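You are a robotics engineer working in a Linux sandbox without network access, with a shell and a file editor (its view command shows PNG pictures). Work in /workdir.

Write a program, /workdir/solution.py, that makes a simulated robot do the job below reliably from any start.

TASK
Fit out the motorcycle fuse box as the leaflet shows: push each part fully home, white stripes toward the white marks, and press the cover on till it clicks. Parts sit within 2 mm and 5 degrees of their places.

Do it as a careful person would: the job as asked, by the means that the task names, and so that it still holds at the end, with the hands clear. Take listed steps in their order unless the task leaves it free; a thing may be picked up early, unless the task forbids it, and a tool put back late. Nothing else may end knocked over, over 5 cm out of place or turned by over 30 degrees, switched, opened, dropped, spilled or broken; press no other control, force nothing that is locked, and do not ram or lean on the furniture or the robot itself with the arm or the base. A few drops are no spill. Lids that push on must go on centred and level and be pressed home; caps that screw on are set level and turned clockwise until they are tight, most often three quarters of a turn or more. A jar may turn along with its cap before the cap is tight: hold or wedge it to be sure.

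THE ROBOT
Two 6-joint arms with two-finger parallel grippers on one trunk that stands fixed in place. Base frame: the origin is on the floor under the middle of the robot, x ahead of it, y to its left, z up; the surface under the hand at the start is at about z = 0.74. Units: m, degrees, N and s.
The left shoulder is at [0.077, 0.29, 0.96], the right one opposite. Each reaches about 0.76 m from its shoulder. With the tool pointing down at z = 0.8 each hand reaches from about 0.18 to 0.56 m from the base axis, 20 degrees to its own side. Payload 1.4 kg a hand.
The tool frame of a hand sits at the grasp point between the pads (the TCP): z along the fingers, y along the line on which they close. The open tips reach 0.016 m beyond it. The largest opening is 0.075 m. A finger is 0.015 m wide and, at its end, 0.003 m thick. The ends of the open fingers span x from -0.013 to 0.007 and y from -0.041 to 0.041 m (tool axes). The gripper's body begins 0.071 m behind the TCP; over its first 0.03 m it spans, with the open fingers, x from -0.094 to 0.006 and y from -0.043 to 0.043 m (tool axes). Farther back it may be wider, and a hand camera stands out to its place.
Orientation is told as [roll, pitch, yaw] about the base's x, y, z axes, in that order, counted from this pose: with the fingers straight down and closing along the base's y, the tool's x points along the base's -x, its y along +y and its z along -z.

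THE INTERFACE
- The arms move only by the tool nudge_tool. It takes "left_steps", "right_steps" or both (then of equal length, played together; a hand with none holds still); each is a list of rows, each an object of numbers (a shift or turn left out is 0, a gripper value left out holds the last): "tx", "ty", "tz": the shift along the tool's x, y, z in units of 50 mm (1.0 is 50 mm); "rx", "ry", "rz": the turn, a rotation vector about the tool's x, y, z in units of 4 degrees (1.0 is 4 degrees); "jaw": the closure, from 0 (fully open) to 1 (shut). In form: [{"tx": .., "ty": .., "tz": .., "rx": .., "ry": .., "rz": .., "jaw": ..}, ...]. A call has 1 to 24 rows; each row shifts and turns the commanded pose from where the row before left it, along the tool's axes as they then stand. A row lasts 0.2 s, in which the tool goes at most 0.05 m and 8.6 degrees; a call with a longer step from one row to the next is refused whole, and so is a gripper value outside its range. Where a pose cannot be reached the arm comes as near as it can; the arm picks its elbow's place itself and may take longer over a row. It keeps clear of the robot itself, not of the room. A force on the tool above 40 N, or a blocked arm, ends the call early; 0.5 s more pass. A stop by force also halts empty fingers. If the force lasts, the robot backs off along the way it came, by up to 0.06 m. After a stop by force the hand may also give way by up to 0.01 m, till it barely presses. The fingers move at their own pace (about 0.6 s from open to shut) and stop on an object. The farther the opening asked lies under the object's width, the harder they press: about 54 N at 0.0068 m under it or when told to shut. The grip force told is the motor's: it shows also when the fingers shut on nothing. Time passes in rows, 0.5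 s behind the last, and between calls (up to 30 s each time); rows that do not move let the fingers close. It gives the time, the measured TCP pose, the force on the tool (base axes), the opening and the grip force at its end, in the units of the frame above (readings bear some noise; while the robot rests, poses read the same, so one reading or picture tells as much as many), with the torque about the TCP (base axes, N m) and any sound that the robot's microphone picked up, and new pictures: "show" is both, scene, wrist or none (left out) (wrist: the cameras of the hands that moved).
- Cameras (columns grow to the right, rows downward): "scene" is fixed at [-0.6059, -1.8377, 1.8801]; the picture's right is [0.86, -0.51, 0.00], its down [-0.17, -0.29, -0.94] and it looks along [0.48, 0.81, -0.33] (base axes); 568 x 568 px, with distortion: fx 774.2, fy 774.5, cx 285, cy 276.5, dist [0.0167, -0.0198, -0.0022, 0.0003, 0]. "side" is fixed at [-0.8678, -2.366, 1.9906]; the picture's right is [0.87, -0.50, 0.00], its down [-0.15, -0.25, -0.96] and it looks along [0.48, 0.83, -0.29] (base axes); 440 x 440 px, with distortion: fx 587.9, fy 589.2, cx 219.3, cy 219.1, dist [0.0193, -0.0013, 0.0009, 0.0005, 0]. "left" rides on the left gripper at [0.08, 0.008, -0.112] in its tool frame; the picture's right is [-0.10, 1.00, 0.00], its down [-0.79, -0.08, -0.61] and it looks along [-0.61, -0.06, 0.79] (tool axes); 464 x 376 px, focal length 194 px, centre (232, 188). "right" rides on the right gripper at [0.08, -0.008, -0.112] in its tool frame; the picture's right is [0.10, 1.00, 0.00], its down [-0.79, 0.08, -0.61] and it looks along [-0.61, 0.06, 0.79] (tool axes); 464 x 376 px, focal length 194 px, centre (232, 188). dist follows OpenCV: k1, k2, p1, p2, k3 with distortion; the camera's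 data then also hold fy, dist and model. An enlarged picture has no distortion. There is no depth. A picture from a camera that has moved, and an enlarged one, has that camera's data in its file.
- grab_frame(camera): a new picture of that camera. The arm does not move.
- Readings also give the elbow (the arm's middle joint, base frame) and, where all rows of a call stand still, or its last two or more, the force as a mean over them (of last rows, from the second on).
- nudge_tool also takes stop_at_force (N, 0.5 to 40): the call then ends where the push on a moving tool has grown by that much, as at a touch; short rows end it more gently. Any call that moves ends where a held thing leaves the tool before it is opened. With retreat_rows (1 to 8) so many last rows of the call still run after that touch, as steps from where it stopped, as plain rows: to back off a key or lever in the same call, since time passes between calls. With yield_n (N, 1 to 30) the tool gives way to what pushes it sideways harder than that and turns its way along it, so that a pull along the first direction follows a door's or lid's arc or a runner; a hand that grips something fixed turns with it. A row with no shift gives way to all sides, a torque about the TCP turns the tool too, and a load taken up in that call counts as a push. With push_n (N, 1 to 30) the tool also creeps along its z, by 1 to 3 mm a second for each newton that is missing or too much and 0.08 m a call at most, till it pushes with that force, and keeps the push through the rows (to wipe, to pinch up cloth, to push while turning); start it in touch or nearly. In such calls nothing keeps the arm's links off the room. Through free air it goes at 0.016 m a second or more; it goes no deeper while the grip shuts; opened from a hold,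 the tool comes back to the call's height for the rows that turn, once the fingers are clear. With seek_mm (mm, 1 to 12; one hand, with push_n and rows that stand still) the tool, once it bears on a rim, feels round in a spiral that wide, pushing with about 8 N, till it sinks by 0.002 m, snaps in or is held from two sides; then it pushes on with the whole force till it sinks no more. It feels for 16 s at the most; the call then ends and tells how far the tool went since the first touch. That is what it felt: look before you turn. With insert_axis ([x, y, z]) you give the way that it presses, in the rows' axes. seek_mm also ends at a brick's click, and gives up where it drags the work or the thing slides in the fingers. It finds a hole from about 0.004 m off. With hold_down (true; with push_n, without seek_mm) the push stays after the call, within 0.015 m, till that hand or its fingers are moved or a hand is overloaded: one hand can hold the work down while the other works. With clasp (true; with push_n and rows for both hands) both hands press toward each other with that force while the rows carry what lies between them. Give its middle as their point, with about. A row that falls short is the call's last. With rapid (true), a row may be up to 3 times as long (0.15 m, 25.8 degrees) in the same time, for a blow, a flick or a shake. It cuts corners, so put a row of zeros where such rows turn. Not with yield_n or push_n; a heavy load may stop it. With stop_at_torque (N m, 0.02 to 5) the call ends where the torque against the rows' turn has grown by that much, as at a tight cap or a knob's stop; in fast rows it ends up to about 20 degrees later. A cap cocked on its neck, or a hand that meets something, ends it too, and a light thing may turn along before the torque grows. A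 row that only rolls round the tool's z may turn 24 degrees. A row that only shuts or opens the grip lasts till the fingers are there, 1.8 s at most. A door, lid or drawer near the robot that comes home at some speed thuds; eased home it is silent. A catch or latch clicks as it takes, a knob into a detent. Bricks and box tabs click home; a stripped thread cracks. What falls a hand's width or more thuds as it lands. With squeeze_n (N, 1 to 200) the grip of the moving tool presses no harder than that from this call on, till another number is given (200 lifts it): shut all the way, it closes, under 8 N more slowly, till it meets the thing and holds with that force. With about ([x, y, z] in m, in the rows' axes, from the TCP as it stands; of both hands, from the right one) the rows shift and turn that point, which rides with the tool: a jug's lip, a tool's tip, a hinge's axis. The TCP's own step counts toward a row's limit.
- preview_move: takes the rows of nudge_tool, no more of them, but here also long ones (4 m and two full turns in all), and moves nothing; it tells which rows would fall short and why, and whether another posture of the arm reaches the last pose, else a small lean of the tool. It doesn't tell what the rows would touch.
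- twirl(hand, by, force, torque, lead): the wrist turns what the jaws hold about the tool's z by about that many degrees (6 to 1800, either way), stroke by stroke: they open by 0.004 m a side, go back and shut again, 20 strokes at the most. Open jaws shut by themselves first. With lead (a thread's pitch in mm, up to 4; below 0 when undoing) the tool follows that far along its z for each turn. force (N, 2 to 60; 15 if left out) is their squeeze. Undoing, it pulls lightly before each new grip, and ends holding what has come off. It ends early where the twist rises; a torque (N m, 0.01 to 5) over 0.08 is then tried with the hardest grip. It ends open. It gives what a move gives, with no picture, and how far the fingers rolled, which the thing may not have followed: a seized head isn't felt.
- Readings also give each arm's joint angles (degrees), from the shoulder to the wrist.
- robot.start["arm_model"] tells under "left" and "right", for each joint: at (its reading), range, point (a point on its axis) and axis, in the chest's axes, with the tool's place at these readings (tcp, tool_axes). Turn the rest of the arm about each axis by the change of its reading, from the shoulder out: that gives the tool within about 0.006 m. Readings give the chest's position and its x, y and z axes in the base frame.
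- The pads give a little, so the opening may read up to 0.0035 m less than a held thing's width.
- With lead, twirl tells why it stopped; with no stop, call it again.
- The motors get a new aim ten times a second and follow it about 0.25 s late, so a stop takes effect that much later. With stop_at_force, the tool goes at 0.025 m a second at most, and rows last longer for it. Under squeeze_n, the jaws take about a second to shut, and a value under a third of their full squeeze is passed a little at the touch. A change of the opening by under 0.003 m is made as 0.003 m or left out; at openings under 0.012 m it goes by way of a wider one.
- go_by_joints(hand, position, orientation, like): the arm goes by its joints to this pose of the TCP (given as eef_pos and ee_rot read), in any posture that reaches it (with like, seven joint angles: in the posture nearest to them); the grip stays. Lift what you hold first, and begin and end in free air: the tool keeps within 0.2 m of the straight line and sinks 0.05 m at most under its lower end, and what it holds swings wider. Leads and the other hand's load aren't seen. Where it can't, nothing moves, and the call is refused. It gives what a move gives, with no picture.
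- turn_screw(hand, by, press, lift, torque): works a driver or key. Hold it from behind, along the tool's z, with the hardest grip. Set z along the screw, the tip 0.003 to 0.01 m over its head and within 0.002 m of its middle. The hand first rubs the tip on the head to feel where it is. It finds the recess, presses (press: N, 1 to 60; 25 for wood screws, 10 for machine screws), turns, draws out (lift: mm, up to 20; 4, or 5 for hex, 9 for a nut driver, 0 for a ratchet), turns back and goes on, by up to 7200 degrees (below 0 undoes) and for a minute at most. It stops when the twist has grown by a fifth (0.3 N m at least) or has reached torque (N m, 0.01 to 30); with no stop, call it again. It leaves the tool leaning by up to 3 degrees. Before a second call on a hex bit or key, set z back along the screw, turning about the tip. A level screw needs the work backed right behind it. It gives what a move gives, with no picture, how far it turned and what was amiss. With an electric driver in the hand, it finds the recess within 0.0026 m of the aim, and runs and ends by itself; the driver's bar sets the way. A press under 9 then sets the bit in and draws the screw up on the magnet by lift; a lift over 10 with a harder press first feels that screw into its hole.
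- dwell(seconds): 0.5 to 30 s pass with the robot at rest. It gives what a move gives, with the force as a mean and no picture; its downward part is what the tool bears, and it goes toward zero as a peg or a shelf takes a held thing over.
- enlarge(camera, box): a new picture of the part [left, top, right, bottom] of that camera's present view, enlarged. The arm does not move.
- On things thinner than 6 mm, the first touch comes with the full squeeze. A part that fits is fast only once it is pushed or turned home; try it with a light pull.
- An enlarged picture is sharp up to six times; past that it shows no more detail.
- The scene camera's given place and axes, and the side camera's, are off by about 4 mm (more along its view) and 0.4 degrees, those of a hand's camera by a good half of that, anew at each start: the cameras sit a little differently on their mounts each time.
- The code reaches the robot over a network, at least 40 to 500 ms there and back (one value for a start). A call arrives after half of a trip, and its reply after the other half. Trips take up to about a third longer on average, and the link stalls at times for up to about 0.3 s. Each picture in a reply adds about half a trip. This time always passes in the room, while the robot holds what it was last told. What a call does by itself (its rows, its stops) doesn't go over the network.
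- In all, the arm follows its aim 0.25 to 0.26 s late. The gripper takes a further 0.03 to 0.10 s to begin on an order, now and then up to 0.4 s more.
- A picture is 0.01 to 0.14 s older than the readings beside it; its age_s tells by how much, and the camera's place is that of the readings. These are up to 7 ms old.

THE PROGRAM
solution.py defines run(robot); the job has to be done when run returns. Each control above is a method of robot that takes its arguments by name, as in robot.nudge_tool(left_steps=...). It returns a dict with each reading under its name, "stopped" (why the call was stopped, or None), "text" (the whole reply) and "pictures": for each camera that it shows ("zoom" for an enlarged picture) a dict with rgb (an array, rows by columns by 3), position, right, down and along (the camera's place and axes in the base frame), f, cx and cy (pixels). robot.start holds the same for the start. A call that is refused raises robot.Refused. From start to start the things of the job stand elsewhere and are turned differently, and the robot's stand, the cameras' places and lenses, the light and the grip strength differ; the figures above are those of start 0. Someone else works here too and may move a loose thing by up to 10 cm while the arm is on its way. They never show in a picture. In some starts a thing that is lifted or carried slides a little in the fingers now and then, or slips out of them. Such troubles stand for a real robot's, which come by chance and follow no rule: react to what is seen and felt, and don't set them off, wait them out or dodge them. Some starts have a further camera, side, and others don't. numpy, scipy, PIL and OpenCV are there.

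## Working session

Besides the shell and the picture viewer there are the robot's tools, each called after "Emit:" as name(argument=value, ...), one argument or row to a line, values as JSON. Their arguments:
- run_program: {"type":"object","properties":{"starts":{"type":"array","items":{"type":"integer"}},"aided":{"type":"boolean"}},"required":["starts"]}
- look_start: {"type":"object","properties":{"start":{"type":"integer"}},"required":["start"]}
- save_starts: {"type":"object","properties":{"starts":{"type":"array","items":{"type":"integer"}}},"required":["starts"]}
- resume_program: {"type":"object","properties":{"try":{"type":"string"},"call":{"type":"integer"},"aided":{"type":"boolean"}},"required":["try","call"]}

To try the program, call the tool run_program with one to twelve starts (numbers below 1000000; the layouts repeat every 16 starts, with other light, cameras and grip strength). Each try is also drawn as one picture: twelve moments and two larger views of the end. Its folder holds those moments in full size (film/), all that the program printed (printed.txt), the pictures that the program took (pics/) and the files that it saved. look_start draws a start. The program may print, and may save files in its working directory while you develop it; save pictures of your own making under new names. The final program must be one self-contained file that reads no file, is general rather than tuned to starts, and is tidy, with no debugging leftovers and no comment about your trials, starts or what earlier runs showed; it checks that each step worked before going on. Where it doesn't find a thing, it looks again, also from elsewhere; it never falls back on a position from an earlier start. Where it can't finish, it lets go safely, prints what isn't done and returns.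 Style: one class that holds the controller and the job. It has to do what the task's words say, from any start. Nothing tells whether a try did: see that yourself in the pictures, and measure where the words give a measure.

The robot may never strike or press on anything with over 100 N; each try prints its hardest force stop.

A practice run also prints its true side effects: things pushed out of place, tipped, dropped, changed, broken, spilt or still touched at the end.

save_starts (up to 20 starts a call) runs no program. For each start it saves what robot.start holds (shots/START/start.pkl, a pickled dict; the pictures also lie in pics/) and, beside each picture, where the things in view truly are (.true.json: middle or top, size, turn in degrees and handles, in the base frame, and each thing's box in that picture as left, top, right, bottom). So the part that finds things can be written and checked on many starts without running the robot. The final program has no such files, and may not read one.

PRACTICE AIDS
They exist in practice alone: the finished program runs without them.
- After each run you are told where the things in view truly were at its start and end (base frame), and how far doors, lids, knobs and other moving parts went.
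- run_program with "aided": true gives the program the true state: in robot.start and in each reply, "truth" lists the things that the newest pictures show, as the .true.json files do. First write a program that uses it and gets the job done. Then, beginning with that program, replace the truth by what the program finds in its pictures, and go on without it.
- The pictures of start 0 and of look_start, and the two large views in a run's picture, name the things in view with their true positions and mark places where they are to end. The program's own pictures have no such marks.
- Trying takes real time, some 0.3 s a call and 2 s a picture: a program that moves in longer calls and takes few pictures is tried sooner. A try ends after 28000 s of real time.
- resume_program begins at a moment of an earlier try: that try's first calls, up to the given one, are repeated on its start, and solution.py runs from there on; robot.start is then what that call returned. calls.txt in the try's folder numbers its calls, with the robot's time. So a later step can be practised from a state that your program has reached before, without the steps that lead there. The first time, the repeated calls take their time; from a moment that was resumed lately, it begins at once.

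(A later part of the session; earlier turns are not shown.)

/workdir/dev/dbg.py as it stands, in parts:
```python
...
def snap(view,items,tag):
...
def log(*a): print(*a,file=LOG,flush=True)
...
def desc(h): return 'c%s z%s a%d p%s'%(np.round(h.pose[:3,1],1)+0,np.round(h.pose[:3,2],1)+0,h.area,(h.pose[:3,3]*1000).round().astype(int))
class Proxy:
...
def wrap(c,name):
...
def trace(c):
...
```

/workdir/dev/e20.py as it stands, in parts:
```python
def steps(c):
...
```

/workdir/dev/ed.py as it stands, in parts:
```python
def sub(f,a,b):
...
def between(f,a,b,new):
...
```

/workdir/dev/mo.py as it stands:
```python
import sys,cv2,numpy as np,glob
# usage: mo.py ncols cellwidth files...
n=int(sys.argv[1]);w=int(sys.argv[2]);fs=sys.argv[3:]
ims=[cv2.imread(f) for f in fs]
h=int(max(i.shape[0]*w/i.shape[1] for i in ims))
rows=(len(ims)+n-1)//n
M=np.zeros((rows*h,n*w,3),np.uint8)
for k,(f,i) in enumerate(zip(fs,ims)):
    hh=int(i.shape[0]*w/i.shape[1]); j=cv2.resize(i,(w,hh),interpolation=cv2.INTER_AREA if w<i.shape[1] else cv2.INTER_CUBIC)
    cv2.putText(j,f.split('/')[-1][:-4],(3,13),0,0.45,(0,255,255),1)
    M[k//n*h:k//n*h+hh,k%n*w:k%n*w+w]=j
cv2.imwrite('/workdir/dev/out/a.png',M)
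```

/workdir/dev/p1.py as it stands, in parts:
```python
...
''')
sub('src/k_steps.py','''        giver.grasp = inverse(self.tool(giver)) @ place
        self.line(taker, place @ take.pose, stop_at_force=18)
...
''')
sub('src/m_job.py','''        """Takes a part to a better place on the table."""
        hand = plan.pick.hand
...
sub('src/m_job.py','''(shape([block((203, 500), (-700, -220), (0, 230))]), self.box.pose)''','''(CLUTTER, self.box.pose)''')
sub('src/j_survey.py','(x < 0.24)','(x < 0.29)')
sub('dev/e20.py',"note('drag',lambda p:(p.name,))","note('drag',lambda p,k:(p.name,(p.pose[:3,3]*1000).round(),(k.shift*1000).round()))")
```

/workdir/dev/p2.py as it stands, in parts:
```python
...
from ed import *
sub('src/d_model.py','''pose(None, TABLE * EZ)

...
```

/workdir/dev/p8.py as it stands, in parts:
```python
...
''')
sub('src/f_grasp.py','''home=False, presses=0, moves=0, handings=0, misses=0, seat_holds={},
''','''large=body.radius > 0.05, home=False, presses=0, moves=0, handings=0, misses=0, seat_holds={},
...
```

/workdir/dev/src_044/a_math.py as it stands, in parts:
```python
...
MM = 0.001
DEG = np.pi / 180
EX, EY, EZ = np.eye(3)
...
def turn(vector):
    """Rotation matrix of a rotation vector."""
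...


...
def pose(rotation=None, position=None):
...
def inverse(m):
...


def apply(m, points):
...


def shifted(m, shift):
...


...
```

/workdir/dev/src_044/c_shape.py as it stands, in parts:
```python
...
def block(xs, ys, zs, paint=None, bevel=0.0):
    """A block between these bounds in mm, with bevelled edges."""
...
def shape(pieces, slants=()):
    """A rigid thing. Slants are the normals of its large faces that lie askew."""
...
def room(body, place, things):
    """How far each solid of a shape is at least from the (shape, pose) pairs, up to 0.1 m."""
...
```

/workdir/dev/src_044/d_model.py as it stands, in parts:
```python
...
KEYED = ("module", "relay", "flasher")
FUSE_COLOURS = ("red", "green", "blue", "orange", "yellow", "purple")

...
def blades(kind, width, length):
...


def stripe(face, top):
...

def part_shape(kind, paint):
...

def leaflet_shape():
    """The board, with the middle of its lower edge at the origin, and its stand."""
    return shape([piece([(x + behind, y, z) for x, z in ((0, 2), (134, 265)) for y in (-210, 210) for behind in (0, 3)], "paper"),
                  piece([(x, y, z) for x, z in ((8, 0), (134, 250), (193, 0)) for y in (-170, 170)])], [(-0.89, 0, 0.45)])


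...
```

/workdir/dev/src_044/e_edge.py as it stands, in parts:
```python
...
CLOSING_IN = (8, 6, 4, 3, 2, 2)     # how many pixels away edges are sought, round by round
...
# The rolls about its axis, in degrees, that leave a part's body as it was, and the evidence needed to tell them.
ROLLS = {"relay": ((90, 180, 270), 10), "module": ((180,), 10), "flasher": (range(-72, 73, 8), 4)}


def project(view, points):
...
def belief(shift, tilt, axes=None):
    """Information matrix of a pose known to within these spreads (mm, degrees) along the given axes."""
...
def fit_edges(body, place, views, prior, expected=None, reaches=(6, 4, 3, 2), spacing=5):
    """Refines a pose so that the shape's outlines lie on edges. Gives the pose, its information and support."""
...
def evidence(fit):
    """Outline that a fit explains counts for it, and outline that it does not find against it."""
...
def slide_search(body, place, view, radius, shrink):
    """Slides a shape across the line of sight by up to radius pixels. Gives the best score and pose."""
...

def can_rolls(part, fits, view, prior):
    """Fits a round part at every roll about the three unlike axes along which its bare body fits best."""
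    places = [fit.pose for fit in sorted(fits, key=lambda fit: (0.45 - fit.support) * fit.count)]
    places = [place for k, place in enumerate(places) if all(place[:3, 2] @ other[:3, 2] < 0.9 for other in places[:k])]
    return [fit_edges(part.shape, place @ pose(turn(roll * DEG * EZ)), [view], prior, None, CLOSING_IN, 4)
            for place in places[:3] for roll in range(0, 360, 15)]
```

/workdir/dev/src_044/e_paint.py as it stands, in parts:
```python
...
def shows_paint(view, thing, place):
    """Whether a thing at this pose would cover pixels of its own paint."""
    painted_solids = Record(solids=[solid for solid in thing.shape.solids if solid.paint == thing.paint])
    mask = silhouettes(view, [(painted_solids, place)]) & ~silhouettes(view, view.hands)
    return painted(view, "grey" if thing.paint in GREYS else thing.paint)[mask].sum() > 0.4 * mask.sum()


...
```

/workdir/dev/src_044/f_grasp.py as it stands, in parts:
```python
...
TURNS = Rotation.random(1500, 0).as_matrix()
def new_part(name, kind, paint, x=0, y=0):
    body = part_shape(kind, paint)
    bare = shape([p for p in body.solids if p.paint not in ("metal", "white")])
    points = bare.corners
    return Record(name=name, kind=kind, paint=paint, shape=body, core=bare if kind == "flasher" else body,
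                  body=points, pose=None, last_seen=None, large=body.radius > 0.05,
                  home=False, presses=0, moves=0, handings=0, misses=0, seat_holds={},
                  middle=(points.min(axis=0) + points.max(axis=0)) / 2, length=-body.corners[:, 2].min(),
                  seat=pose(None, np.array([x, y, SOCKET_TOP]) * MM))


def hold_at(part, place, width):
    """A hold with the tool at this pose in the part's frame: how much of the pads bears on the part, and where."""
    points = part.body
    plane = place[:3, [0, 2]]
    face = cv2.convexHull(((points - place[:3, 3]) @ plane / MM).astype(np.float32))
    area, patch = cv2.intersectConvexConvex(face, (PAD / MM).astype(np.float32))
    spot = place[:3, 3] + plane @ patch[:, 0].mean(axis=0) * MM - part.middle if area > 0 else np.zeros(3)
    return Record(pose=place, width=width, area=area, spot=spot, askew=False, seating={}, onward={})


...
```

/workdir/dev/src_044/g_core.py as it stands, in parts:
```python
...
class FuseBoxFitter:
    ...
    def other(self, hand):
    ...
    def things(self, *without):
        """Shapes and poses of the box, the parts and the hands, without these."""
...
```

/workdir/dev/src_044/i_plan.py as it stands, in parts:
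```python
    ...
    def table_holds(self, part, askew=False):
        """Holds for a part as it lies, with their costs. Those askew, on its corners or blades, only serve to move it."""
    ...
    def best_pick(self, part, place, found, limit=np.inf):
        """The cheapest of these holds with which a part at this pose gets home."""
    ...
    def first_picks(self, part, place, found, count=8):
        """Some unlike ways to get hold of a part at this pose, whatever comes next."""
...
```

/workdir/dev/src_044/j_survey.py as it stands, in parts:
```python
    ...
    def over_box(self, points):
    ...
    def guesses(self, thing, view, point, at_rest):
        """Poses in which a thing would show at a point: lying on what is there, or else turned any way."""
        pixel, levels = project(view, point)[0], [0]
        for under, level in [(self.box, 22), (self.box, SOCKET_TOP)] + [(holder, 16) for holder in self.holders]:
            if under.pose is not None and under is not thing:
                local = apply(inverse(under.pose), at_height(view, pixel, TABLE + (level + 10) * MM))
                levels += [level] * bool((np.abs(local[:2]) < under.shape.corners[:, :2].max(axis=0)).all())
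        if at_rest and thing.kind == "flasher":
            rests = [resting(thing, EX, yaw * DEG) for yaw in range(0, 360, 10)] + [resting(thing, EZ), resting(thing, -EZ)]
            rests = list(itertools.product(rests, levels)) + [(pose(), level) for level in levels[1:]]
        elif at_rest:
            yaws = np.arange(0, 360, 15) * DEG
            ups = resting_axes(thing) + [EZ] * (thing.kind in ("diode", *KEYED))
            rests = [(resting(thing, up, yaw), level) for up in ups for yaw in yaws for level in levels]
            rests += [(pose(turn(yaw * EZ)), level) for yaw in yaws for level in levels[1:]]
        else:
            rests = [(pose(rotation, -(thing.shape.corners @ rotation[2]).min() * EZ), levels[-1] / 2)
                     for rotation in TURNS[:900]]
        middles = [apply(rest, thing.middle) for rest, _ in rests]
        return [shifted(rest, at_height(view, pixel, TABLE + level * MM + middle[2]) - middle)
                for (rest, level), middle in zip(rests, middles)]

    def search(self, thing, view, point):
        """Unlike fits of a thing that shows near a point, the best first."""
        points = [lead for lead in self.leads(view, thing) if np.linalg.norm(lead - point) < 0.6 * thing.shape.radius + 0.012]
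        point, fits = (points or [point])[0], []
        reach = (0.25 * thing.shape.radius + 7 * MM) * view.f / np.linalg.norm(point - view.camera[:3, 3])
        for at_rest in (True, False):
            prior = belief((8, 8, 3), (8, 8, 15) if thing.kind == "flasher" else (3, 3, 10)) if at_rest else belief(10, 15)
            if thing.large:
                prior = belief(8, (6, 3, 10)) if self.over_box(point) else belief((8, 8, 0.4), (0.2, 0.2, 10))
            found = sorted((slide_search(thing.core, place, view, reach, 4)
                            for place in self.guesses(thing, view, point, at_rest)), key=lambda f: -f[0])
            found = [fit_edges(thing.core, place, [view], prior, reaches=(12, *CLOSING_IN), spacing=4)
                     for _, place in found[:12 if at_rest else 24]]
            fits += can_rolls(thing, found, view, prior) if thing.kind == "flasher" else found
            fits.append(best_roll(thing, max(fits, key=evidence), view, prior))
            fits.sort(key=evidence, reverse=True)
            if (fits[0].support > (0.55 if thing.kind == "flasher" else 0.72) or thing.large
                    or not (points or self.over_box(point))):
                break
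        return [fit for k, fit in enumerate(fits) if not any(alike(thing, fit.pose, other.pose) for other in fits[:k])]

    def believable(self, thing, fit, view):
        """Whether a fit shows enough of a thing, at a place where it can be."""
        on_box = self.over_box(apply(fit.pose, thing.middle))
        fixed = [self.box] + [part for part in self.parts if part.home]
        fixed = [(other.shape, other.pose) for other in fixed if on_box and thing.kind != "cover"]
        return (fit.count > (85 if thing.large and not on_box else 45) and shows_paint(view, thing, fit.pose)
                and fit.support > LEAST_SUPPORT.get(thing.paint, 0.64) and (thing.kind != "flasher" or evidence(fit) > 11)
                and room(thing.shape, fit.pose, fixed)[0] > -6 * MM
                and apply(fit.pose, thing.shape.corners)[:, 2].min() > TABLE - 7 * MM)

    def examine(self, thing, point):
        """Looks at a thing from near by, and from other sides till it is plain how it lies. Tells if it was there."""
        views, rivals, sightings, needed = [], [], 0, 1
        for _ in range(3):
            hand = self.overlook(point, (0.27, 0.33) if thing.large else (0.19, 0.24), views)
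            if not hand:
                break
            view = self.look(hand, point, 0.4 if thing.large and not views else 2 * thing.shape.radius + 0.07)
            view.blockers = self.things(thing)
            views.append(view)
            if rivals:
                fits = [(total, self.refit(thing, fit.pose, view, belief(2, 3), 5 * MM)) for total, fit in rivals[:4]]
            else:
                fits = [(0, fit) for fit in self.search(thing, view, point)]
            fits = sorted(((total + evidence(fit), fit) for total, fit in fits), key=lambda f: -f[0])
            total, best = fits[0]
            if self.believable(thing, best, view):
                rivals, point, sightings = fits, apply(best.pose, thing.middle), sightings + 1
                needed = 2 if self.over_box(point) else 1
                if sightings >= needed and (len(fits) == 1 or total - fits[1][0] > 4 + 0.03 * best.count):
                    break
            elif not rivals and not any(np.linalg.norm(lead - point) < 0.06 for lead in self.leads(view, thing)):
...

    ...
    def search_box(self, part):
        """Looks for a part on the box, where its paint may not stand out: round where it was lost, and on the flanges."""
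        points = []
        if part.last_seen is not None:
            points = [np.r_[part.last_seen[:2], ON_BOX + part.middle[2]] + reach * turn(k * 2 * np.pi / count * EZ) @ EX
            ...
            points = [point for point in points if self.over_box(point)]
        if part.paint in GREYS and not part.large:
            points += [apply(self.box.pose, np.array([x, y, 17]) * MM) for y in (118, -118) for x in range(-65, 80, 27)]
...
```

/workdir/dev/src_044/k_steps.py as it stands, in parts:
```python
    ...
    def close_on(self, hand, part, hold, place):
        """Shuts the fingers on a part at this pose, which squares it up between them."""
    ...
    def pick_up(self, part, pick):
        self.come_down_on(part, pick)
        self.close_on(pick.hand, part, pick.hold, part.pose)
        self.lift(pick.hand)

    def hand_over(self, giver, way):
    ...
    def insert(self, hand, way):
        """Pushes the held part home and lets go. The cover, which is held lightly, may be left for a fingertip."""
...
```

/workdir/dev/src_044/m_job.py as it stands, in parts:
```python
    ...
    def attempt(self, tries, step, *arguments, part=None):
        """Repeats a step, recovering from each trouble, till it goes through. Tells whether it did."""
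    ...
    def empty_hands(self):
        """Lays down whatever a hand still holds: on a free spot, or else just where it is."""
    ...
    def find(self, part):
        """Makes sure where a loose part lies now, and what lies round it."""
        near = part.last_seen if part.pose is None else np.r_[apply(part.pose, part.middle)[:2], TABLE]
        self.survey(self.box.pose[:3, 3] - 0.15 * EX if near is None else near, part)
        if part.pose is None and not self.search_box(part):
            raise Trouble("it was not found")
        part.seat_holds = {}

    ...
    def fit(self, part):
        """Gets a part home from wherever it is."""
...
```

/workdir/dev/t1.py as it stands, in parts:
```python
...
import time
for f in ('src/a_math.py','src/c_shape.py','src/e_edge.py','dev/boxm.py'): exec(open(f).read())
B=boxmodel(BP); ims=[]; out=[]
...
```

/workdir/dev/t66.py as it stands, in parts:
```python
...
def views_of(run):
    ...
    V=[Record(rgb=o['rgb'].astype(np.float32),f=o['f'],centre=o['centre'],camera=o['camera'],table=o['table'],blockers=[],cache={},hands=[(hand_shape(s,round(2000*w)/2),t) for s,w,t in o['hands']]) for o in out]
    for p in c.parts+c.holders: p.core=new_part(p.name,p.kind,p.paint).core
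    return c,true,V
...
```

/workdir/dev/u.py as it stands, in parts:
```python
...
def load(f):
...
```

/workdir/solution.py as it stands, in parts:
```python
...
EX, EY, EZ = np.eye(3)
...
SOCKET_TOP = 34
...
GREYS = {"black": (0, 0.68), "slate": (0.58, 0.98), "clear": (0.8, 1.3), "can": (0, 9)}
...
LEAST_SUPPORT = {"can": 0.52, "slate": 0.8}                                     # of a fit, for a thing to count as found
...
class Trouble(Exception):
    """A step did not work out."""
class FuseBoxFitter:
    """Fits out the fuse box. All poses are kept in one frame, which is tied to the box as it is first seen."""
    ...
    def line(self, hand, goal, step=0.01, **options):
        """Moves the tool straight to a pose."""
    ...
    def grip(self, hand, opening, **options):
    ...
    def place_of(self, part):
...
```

View /workdir/dev/out/a.png

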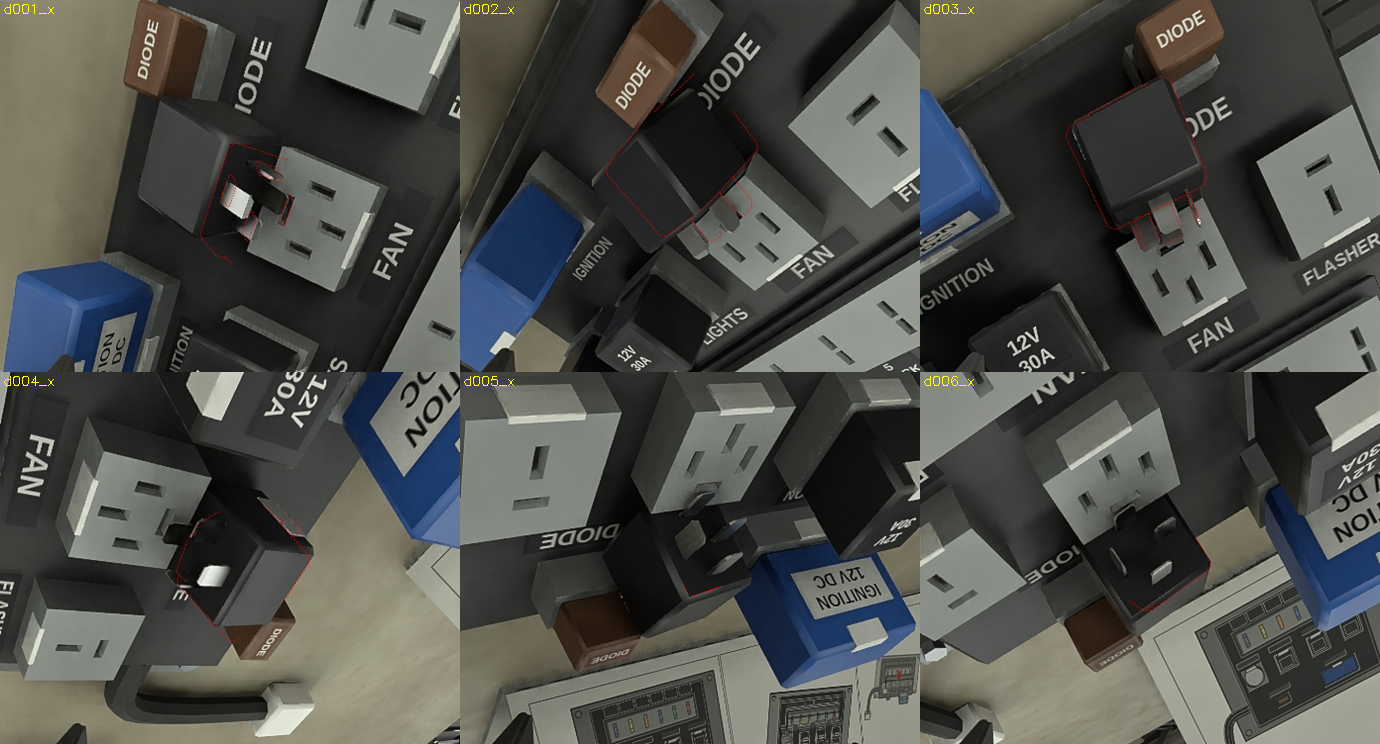

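```bash
cd /workdir; cat > dev/t70.py <<'E'
exec(open('/workdir/dev/t66.py').read().split("if __name__")[0])
os.chdir('/workdir/dev/out'); os.system('rm -f d0*.jpg')
c,point,V=views_of('045_start183'); f=c.parts[4]
def faceted():
    spans=[(-12.5,12.5),(-12.5,12.5),(1.5,24.5)]; ends=[(-14,14),(-14,14),(0,26)]
    faces=[block(*[(e,e) if k==a else spans[k] for k in range(3)],"face") for a in range(3) for e in ends[a]]
    return shape([block((-14,14),(-14,14),(0,26),"dark",1.5),stripe(-14,26),*blades("relay",6.3,10),*faces])
S=faceted()
for v in V:
    v.blockers=c.things(c.box,*c.hands)+v.hands
    b=fit_edges(c.box.shape,c.box.pose,[v],belief(1.5,0.2),reaches=(12,8,6,4,3,2,2))
    if b.support>0.5: v.camera=c.box.pose@inverse(b.pose)@v.camera
    v.blockers=c.things(f,*c.hands)+v.hands
fixed=[(o.shape,o.pose) for o in [c.box]+c.parts[:4]]
pool=[]
for k,v in enumerate(V[:4]):
    t=time.time(); reach=(0.25*f.shape.radius+7*MM)*v.f/np.linalg.norm(point-v.camera[:3,3])
    G=[shifted(pose(R),point-R@f.middle) for R in TURNS[:900]]
    found=sorted((slide_search(S,p,v,reach,4) for p in G),key=lambda f:-f[0])
    fits=sorted((fit_edges(S,p,[v],belief(6,15),reaches=(12,*CLOSING_IN),spacing=4) for _,p in found[:24]),key=evidence,reverse=True)
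    pool+=fits[:6]
    print(k,['s%.2f e%.0f n%d %s'%(x.support,evidence(x),x.count,x.pose[2,:3].round(1)) for x in fits[:3]],'%.0fs'%(time.time()-t))
J=[fit_edges(S,x.pose,V[:4],belief(6,15),reaches=(12,*CLOSING_IN),spacing=4) for x in pool]; J.sort(key=evidence,reverse=True)
best=J[0]
J+=[fit_edges(S,best.pose@pose(None,f.middle)@pose(R)@pose(None,-f.middle),V[:4],belief(6,15),reaches=CLOSING_IN,spacing=4) for R in Rotation.create_group('O').as_matrix()]
J.sort(key=evidence,reverse=True)
for x in J[:8]: print('s%.2f e%.0f n%d'%(x.support,evidence(x),x.count),x.pose[2,:3].round(2),((apply(x.pose,f.middle)-point)*1000).round(),round(1000*room(f.shape,x.pose,fixed).min()))
for v in V: snap(v,[(S,J[0].pose)],'x')
f.pose=J[0].pose; pickle.dump(f.pose,open('relay183.pkl','wb'))
H=c.table_holds(f); p=c.best_pick(f,f.pose,H); print('pick',p and (p.cost,p.hand.name,desc(p.hold)),[(round(x.cost,1),x.hand.name) for x in c.first_picks(f,f.pose,H)])
E
OMP_NUM_THREADS=1 python dev/t70.py; python dev/mo.py 3 400 dev/out/d00[1-6]_x.jpg
```

```text
0 ['s0.85 e171 n428 [0.1 -1 -0.2]', 's0.78 e139 n428 [1 0.1 -0.2]', 's0.78 e118 n358 [0.1 1 0.2]'] 8s
1 ['s0.76 e129 n408 [0 -1 -0.2]', 's0.74 e114 n392 [0 1 0.2]', 's0.52 e30 n446 [0 0.2 -1]'] 7s
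2 ['s0.77 e124 n391 [1 0.1 -0.2]', 's0.72 e110 n407 [0.1 -1 -0.3]', 's0.73 e106 n379 [1 -0.1 0.2]'] 9s
3 ['s0.81 e112 n315 [1 -0.1 0.2]', 's0.73 e94 n339 [0.1 1 0.2]', 's0.68 e73 n319 [0.2 0.1 1]'] 9s
s0.81 e600 n1649 [0.12 -0.97 -0.19] [5 -1 -1] 0
s0.81 e599 n1649 [0.12 -0.97 -0.19] [5 -1 -1] 0
s0.81 e599 n1649 [0.12 -0.97 -0.19] [5 -1 -1] 0
s0.81 e599 n1649 [0.12 -0.97 -0.19] [5 -1 -1] 0
s0.76 e500 n1624 [0.97 0.12 -0.19] [5 -1 -1] -1
s0.76 e500 n1624 [0.97 0.12 -0.19] [5 -1 -1] -1
s0.76 e500 n1624 [0.97 0.12 -0.19] [5 -1 -1] -1
s0.74 e475 n1610 [-0.12 0.97 -0.19] [5 -1 -1] 0
pick (np.float64(3.396323466598785), 'right', 'c[-1 0 0] z[0 0.7 0.7] a116 p[  0 -18   6]') [(np.float64(0.6), 'right'), (np.float64(2.0), 'left')]
```

View /workdir/dev/out/a.png

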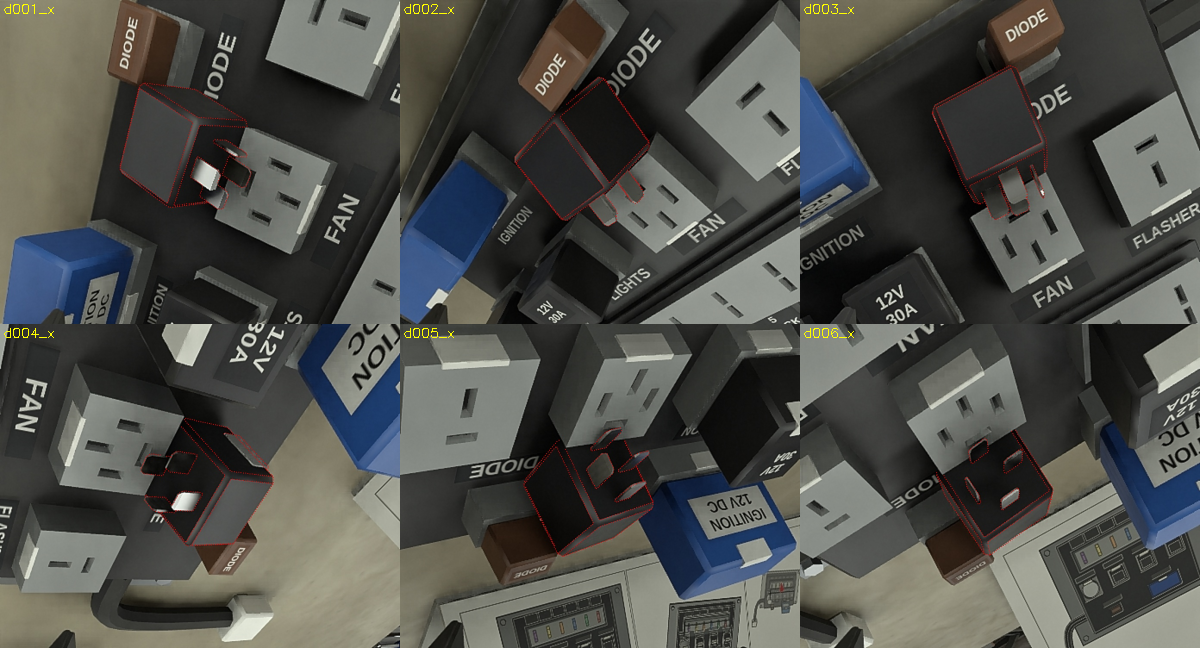

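```bash
cd /workdir; cat > /tmp/p.py <<'E'
import sys; sys.path.insert(0,'dev')
from ed import *
sub('src/d_model.py','def leaflet_shape():','''def faceted_relay():
    """A relay as it shows on the black box: less by its outline than by the edges between its faces."""
    ends, flats = [(-14, 14), (-14, 14), (0, 26)], [(-12.5, 12.5), (-12.5, 12.5), (1.5, 24.5)]
    faces = [block(*flats[:k], (end, end), *flats[k + 1:], "face") for k in range(3) for end in ends[k]]
    return shape([block(*ends, "dark", 1.5), stripe(-14, 26), *blades("relay", 6.3, 10), *faces])


def leaflet_shape():''')
between('src/e_edge.py','def can_rolls(',None,'''def look_alikes(part, fits, view, prior):
    """Takes the three best unlike fits of a can or a cube through all the turns that leave its body as it was."""
    turns = CUBE_TURNS if part.kind == "relay" else [turn(roll * DEG * EZ) for roll in range(0, 360, 15)]
    places = [fit.pose for fit in sorted(fits, key=lambda fit: (0.45 - fit.support) * fit.count)]
    places = [place for k, place in enumerate(places) if all(place[:3, 2] @ other[:3, 2] < 0.9 for other in places[:k])]
    return [fit_edges(part.shape, place @ pose(rotation, part.middle - rotation @ part.middle), [view], prior,
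                      None, CLOSING_IN, 4) for place in places[:3] for rotation in turns]
''')
sub('src/e_edge.py','''"flasher": (range(-72, 73, 8), 4)}
''','''"flasher": (range(-72, 73, 8), 4)}
CUBE_TURNS = Rotation.create_group("O").as_matrix()
''')
sub('src/j_survey.py','''can_rolls(thing, found, view, prior) if thing.kind == "flasher" else found''','''look_alikes(thing, found, view, prior) if thing.kind == "flasher" or thing.faceted else found''')
sub('src/e_paint.py','''if solid.paint == thing.paint])''','''if solid.paint not in TRIM])''')
sub('src/f_grasp.py','''if p.paint not in ("metal", "white")])''','''if p.paint not in TRIM])''')
sub('src/d_model.py','''FUSE_COLOURS = (''','''TRIM = ("metal", "white")       # the paints of blades and stripes
FUSE_COLOURS = (''')
sub('src/f_grasp.py','''large=body.radius > 0.05,
''','''large=body.radius > 0.05, faceted=False,
''')
sub('src/f_grasp.py','def hold_at(','''def show_facets(part, on_box):
    """Gives a relay the shape by which it is best seen: on the black box, or elsewhere."""
    if part.kind == "relay":
        part.faceted = bool(on_box)
        part.shape = part.core = faceted_relay() if on_box else part_shape(part.kind, part.paint)


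def hold_at(''')
sub('src/j_survey.py','''        views, rivals, sightings, needed = [], [], 0, 1
''','''        views, rivals, sightings, needed = [], [], 0, 1
        show_facets(thing, self.over_box(point))
''')
sub('src/j_survey.py','''        return (fit.count > (85 if thing.large and not on_box else 45) and shows_paint(view, thing, fit.pose)
''','''        least = 200 if thing.faceted else 85 if thing.large and not on_box else 45
        return (fit.count > least and shows_paint(view, thing, fit.pose)
''')
sub('src/k_steps.py','''        self.close_on(pick.hand, part, pick.hold, part.pose)
''','''        self.close_on(pick.hand, part, pick.hold, part.pose)
        show_facets(part, False)
''')
E
python /tmp/p.py; sed -i "s/for p in c.parts+c.holders: p.core=new_part(p.name,p.kind,p.paint).core/for p in c.parts+c.holders: p.core=new_part(p.name,p.kind,p.paint).core; p.faceted=False/" dev/t66.py
sed -i "s/^c,point,V=views_of('045_start183'); f=c.parts\[4\]/&; show_facets(f,True)/" dev/t69.py
cat >> dev/t69.py <<'E'
print('away from it')
for k,v in enumerate(V[:4]):
  for d in [(-0.035,0,0),(-0.02,-0.035,0),(0,0.04,0),(-0.05,0.03,0)]:
    b=c.search(f,v,point+d)[0]; print(' ',k,'s%.2f n%d'%(b.support,b.count),((apply(b.pose,f.middle)-point)*1000).round(),c.believable(f,b,v),end=';')
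  print()
E
OMP_NUM_THREADS=1 python dev/t69.py & OMP_NUM_THREADS=1 python dev/t66.py | grep -c True; wait; cat dev/e25.py
```

```text
21
0 [-0.4 -0.1 0.9] ['s0.84 e170 n433', 's0.78 e144 n437'] up [0.12 -0.97 -0.19] [5 -3 -1] True True -1 12s
1 [0.1 -0.6 0.8] ['s0.84 e172 n436', 's0.81 e158 n435'] up [0.12 -0.97 -0.2] [4 1 -2] True True 0 10s
2 [-0.1 0.2 1] ['s0.84 e158 n403', 's0.76 e124 n395'] up [0.12 -0.97 -0.2] [5 -3 -2] True True -1 11s
3 [-0.6 0.5 0.6] ['s0.80 e33 n96', 's0.78 e32 n97'] up [1 0.05 -0.04] [35 -19 -26] False True -22 12s
4 [-0.7 -0.6 0.4] ['s0.87 e181 n428', 's0.85 e139 n346'] up [0.12 -0.97 -0.19] [5 -2 -1] True True -1 24s
5 [-0.9 0 0.4] ['s0.87 e150 n360', 's0.76 e115 n375'] up [0.12 -0.97 -0.19] [6 -2 -1] True True -1 23s
away from it
  0 s0.58 n368 [-33 -2 -3] False;  0 s0.84 n46 [-20 -46 -30] False;  0 s0.65 n94 [25 48 -18] False;  0 s0.47 n59 [-49 21 -31] False;
  1 s0.49 n426 [-21 -14 1] False;  1 s0.47 n345 [-27 -49 6] False;  1 s0.61 n115 [2 69 -3] False;  1 s0.51 n125 [-60 43 -15] False;
  2 s0.91 n67 [-28 -4 -25] False;  2 s1.00 n32 [-24 -54 -25] False;  2 s0.46 n178 [1 51 -13] False;  2 s0.46 n106 [-50 31 11] False;
  3 s1.00 n1 [-16 -11 -35] False;  3 s0.51 n360 [-40 -26 0] False;  3 s0.59 n287 [-3 29 -1] False;  3 s0.52 n455 [-48 26 10] False;
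_run=run
def run(robot):
    c=FuseBoxFitter(Proxy(robot)); trace(c); steps(c)
    rng=np.random.default_rng(int(robot.start['left_eef_pos'][0]*1e4)); done=set()
    @wrap(c,'enter')
    def _(old,hand,seat,cams):
        p=hand.load
        if p.name in done or p.name not in ('diode','start relay','fan relay','flasher','green fuse','cover'): return old(hand,seat,cams)
        done.add(p.name); k=rng.integers(3)
        off=np.r_[rng.normal(size=2)*(0.0005,0.003,0.012)[k],p.length+(0.003,0.015,0.035)[k]]
        c.line(hand,shifted(seat,off)@inverse(hand.grasp)); log('> TEST DROP',p.name,(off*1000).round())
        c.grip(hand,hand.width+0.004); c.grip(hand,hand.width+0.008)
        hand.load.pose,hand.load=c.place_of(p),None
        raise Trouble('test drop')
    c.do_job(); log('## end t=%d cpu=%d'%(c.reading['clock'],time.process_time()))
```

```bash
cd /workdir; cat > /tmp/p.py <<'E'
import sys; sys.path.insert(0,'dev')
from ed import *
sub('src/j_survey.py','''            if (fits[0].support > (0.55 if thing.kind == "flasher" else 0.72) or thing.large
                    or not (points or self.over_box(point))):
                break
''','''            plain = fits[0].support > (0.55 if thing.kind == "flasher" else 0.72) and self.believable(thing, fits[0], view)
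            if plain or thing.large or not (points or self.over_box(point)):
                break
''')
between('src/j_survey.py','        points = []\n        if part.last_seen','        if part.paint in GREYS and not part.large','''        grid = itertools.product(np.arange(-0.07, 0.08, 0.02), np.arange(-0.09, 0.1, 0.02), [(SOCKET_TOP + 6) * MM])
        grid, points = apply(self.box.pose, np.array(list(grid))), []
        if part.last_seen is not None:
            distances = np.linalg.norm((grid - part.last_seen)[:, :2], axis=1)
            points = [grid[k] for k in np.argsort(distances) if distances[k] < 0.085]
''')
sub('src/m_job.py','''        near = part.last_seen if''','''        if part.pose is None and part.vain_searches >= 5:
            raise Trouble("it is lost")
        near = part.last_seen if''')
sub('src/m_job.py','''            raise Trouble("it was not found")
''','''            part.vain_searches += 1
            raise Trouble("it was not found")
''')
sub('src/f_grasp.py','misses=0, seat_holds={}','misses=0, vain_searches=0, seat_holds={}')
E
python /tmp/p.py; cat > dev/e28.py <<'E'
def run(robot):
    class R:
        Refused=robot.Refused
        def __getattr__(s,k): return getattr(robot,k)
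    r=R(); r.start=dict(robot.start); a=robot.nudge_tool(left_steps=[{'jaw':0}]*3,right_steps=[{'jaw':0}]*3,show='wrist'); r.start.update(a)
    c=FuseBoxFitter(Proxy(r)); trace(c); steps(c)
    @wrap(c,'calibrate')
    def _(old,h):
        for p in c.parts[:4]: p.home=True; p.pose=c.box.pose@p.seat
        old(h)
    for h in c.hands: c.attempt(3,c.learn_hand,h)
    f=c.parts[4]; f.last_seen=apply(c.box.pose,(0.005,-0.025,0))
    c.attempt(4,c.fit,f,part=f); c.empty_hands(); print(f.home)
    for h in c.hands: c.attempt(3,c.park,h)
E
./mk dev/dbg.py dev/e20.py dev/e28.py; python -m py_compile solution.py
```

```text
(no output)
```

Emit:
resume_program(
  try="044_start183",
  call=930,
)

```text
start 183: the program ran to its end; ended at 2096 s after 314 calls; force stops 0; side effects: none; picture: runs/046_start183/film.png
truly, at the start (base frame, m): red blade fuse middle [0.551, 0.095, 0.742], turned -38.0 degrees; green blade fuse middle [0.623, 0.106, 0.742], turned -33.0 degrees; blue blade fuse middle [0.485, 0.319, 0.742], turned -52.0 degrees; orange blade fuse middle [0.36, 0.194, 0.742], turned 46.0 degrees; yellow blade fuse middle [0.518, 0.133, 0.742], turned 118.0 degrees; purple blade fuse middle [0.691, 0.062, 0.742], turned 97.0 degrees; black relay middle [0.329, -0.209, 0.754], turned 33.0 degrees; black relay middle [0.682, -0.103, 0.754], turned 122.0 degrees; black relay middle [0.69, -0.3, 0.754], turned -45.0 degrees; flasher can middle [0.302, 0.261, 0.755], turned -141.0 degrees; ignition module middle [0.38, -0.353, 0.752], turned -168.0 degrees; brown diode middle [0.484, 0.078, 0.746], turned 55.0 degrees; clear fuse cover middle [0.382, -0.046, 0.752], turned 108.0 degrees; fuse holder middle [0.535, 0.21, 0.748],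 turned -90.0 degrees
truly, at the end (base frame, m): red blade fuse middle [0.551, 0.095, 0.742], turned -38.0 degrees; green blade fuse middle [0.623, 0.106, 0.742], turned -33.0 degrees; blue blade fuse middle [0.485, 0.319, 0.742], turned -52.0 degrees; orange blade fuse middle [0.36, 0.194, 0.742], turned 46.0 degrees; yellow blade fuse middle [0.518, 0.133, 0.742], turned 118.0 degrees; purple blade fuse middle [0.304, -0.064, 0.742], turned 31.0 degrees; black relay middle [0.562, -0.095, 0.782], turned -90.0 degrees; black relay middle [0.562, -0.045, 0.782], turned -90.0 degrees; black relay middle [0.562, 0.005, 0.782], turned -91.0 degrees; flasher can middle [0.302, 0.261, 0.755], turned -141.0 degrees; ignition module middle [0.614, -0.031, 0.791], turned -90.0 degrees; brown diode middle [0.614, -0.12, 0.779], turned -90.0 degrees; clear fuse cover middle [0.382, -0.046, 0.752], turned 108.0 degrees; relay holder middle [0.545, -0.35, 0.748], turned -90.0 degrees; fuse holder middle [0.535, 0.21, 0.748], turned -90.0 degrees
True
```

```bash
cd /workdir; cp dev/solution_044.py solution.py; d=$(ls -d runs/046*); grep -E "find fan|^>|!!|^##|shut|track" $d/trace.txt | cut -c1-135 | tail -42
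```

```text
## call 59 fan relay t=1533 cpu=16
  d003 find fan relay [595 131] s0.19 e-39 s0.15 e-44 s0.16 e-46 n152 up [0 -1 0] z1 False 1s
  d018 find fan relay [780 -375] s0.23 e-28 s0.23 e-28 s0.23 e-33 n127 up [0 0 1] z-6 True 2s
  d019 find fan relay [563 -104] s0.58 e45 s0.54 e40 s0.54 e40 n360 up [0 0.1 1] z20 True 37s
  d020 find fan relay [543 -104] s0.51 e19 s0.49 e18 s0.49 e14 n352 up [0 0.1 1] z11 True 31s
  d021 find fan relay [563 -84] s0.65 e69 s0.61 e54 s0.61 e54 n344 up [0.1 0 -1] z22 True 36s
  d022 find fan relay [543 -84] s0.48 e12 s0.47 e6 s0.46 e5 n387 up [0.8 0.6 -0.2] z18 True 35s
  d023 find fan relay [583 -104] s0.81 e139 s0.76 e122 s0.74 e113 n388 up [0.1 -1 -0.2] z23 True 37s
> pick_up @232 fan relay left c[-1 0 0] z[0 0.5 0.9] a88 p[  0 -15  -5] 3.1 [584 -103 782]
  d028 track s0.93 n393 [-0.6 3.5 0.4 0 0.7 0]
  d029 track s0.91 n353 [-1.2 -1.9 0.2 -0.6 -0.3 -2.5]
  d030 shut at [0.2 -0.4 0.2 -0.6 0.2 -0.1] [-1 1 0] 27.4
> hand_over @250 left c[-1 0 0] z[0 0.5 0.9] a94 p[  0 -13  -6] -> c[0 1 0] z[0.5 0 -0.9] a392 p[-2  0 19] 1.7
  d033 track s0.88 n185 [-0.6 1.4 -1.4 0.9 0.7 -0.6]
  d034 track s0.91 n202 [-0.5 0.3 -0.6 0.2 -0.1 0]
  d035 shut at [0.9 0.5 -0.3 -0.5 0.2 0.8] [1 0 -1] 27.1
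> insert @271 right c[0 1 0] z[0.5 0 -0.9] a401 p[-2  0 18] 0.3 [24 58 -26 35 -11 22]
> seat fan relay HOME ['heard: snap']
```

```bash
cd /workdir; cat > /tmp/p.py <<'E'
import sys; sys.path.insert(0,'dev')
from ed import *
sub('src/j_survey.py','for rotation in TURNS[:900]]','for rotation in TURNS[:300 if thing.faceted else 900]]')
between('src/e_edge.py','def look_alikes(',None,'''def look_alikes(part, fits, view, prior):
    """Takes the best unlike fits of a cube or a can through all the turns that leave its body as it was."""
    turns, count = (CUBE_TURNS, 1) if part.kind == "relay" else ([turn(roll * DEG * EZ) for roll in range(0, 360, 15)], 3)
    places = [fit.pose for fit in sorted(fits, key=lambda fit: (0.45 - fit.support) * fit.count)]
    places = [place for k, place in enumerate(places) if all(place[:3, 2] @ other[:3, 2] < 0.9 for other in places[:k])]
    return [fit_edges(part.shape, place @ pose(rotation, part.middle - rotation @ part.middle), [view], prior,
                      None, CLOSING_IN, 4) for place in places[:count] for rotation in turns]
''')
sub('src/j_survey.py','''        least = 200 if thing.faceted else 85 if thing.large and not on_box else 45
        return (fit.count > least and shows_paint(view, thing, fit.pose)
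                and fit.support > LEAST_SUPPORT.get(thing.paint, 0.64) and (thing.kind != "flasher" or evidence(fit) > 11)
''','''        count, support = 85 if thing.large and not on_box else 45, LEAST_SUPPORT.get(thing.paint, 0.64)
        if thing.faceted:
            count, support = 200, 0.69
        return (fit.count > count and fit.support > support and shows_paint(view, thing, fit.pose)
                and (thing.kind != "flasher" or evidence(fit) > 11)
''')
E
python /tmp/p.py; OMP_NUM_THREADS=1 python dev/t69.py | head -6 | cut -c1-140; cat > dev/e29.py <<'E'
def run(robot):
    c=FuseBoxFitter(Proxy(robot)); trace(c); steps(c)
    rng=np.random.default_rng(int(robot.start['left_eef_pos'][0]*1e4)); done=set()
    @wrap(c,'enter')
    def _(old,hand,seat,cams):
        p=hand.load
        if p.name in done or p.kind!='relay': return old(hand,seat,cams)
        done.add(p.name)
        off=np.r_[rng.normal(size=2)*0.009+(0.008,0),p.length+0.03]
        c.line(hand,shifted(seat,off)@inverse(hand.grasp)); log('> TEST DROP',p.name,(off*1000).round())
        c.grip(hand,hand.width+0.004); c.grip(hand,hand.width+0.008)
        hand.load.pose,hand.load=c.place_of(p),None
        raise Trouble('test drop')
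    for h in c.hands: c.attempt(3,c.learn_hand,h)
    c.attempt(3,c.survey,c.box.pose[:3,3]-0.15*EX)
    for p in c.parts[:5]: c.attempt(4,c.fit,p,part=p); c.empty_hands()
    print([p.home for p in c.parts[:5]])
    for h in c.hands: c.attempt(3,c.park,h)
E
./mk dev/dbg.py dev/e20.py dev/e29.py; python -m py_compile solution.py
```

```text
0 [-0.4 -0.1 0.9] ['s0.84 e170 n433', 's0.78 e144 n437'] up [0.12 -0.97 -0.19] [5 -3 -1] True True -1 7s
1 [0.1 -0.6 0.8] ['s0.84 e171 n437', 's0.81 e158 n435'] up [0.12 -0.97 -0.2] [4 1 -1] True True 0 6s
2 [-0.1 0.2 1] ['s0.84 e158 n403', 's0.76 e124 n395'] up [0.12 -0.97 -0.2] [5 -3 -2] True True -1 6s
3 [-0.6 0.5 0.6] ['s0.78 e131 n396', 's0.75 e118 n389'] up [0.12 -0.97 -0.19] [5 -1 -1] True True -1 10s
4 [-0.7 -0.6 0.4] ['s0.87 e181 n428', 's0.85 e139 n346'] up [0.12 -0.97 -0.19] [5 -2 -1] True True -1 14s
5 [-0.9 0 0.4] ['s0.87 e150 n360', 's0.76 e115 n375'] up [0.12 -0.97 -0.19] [6 -2 -1] True True -1 13s
```

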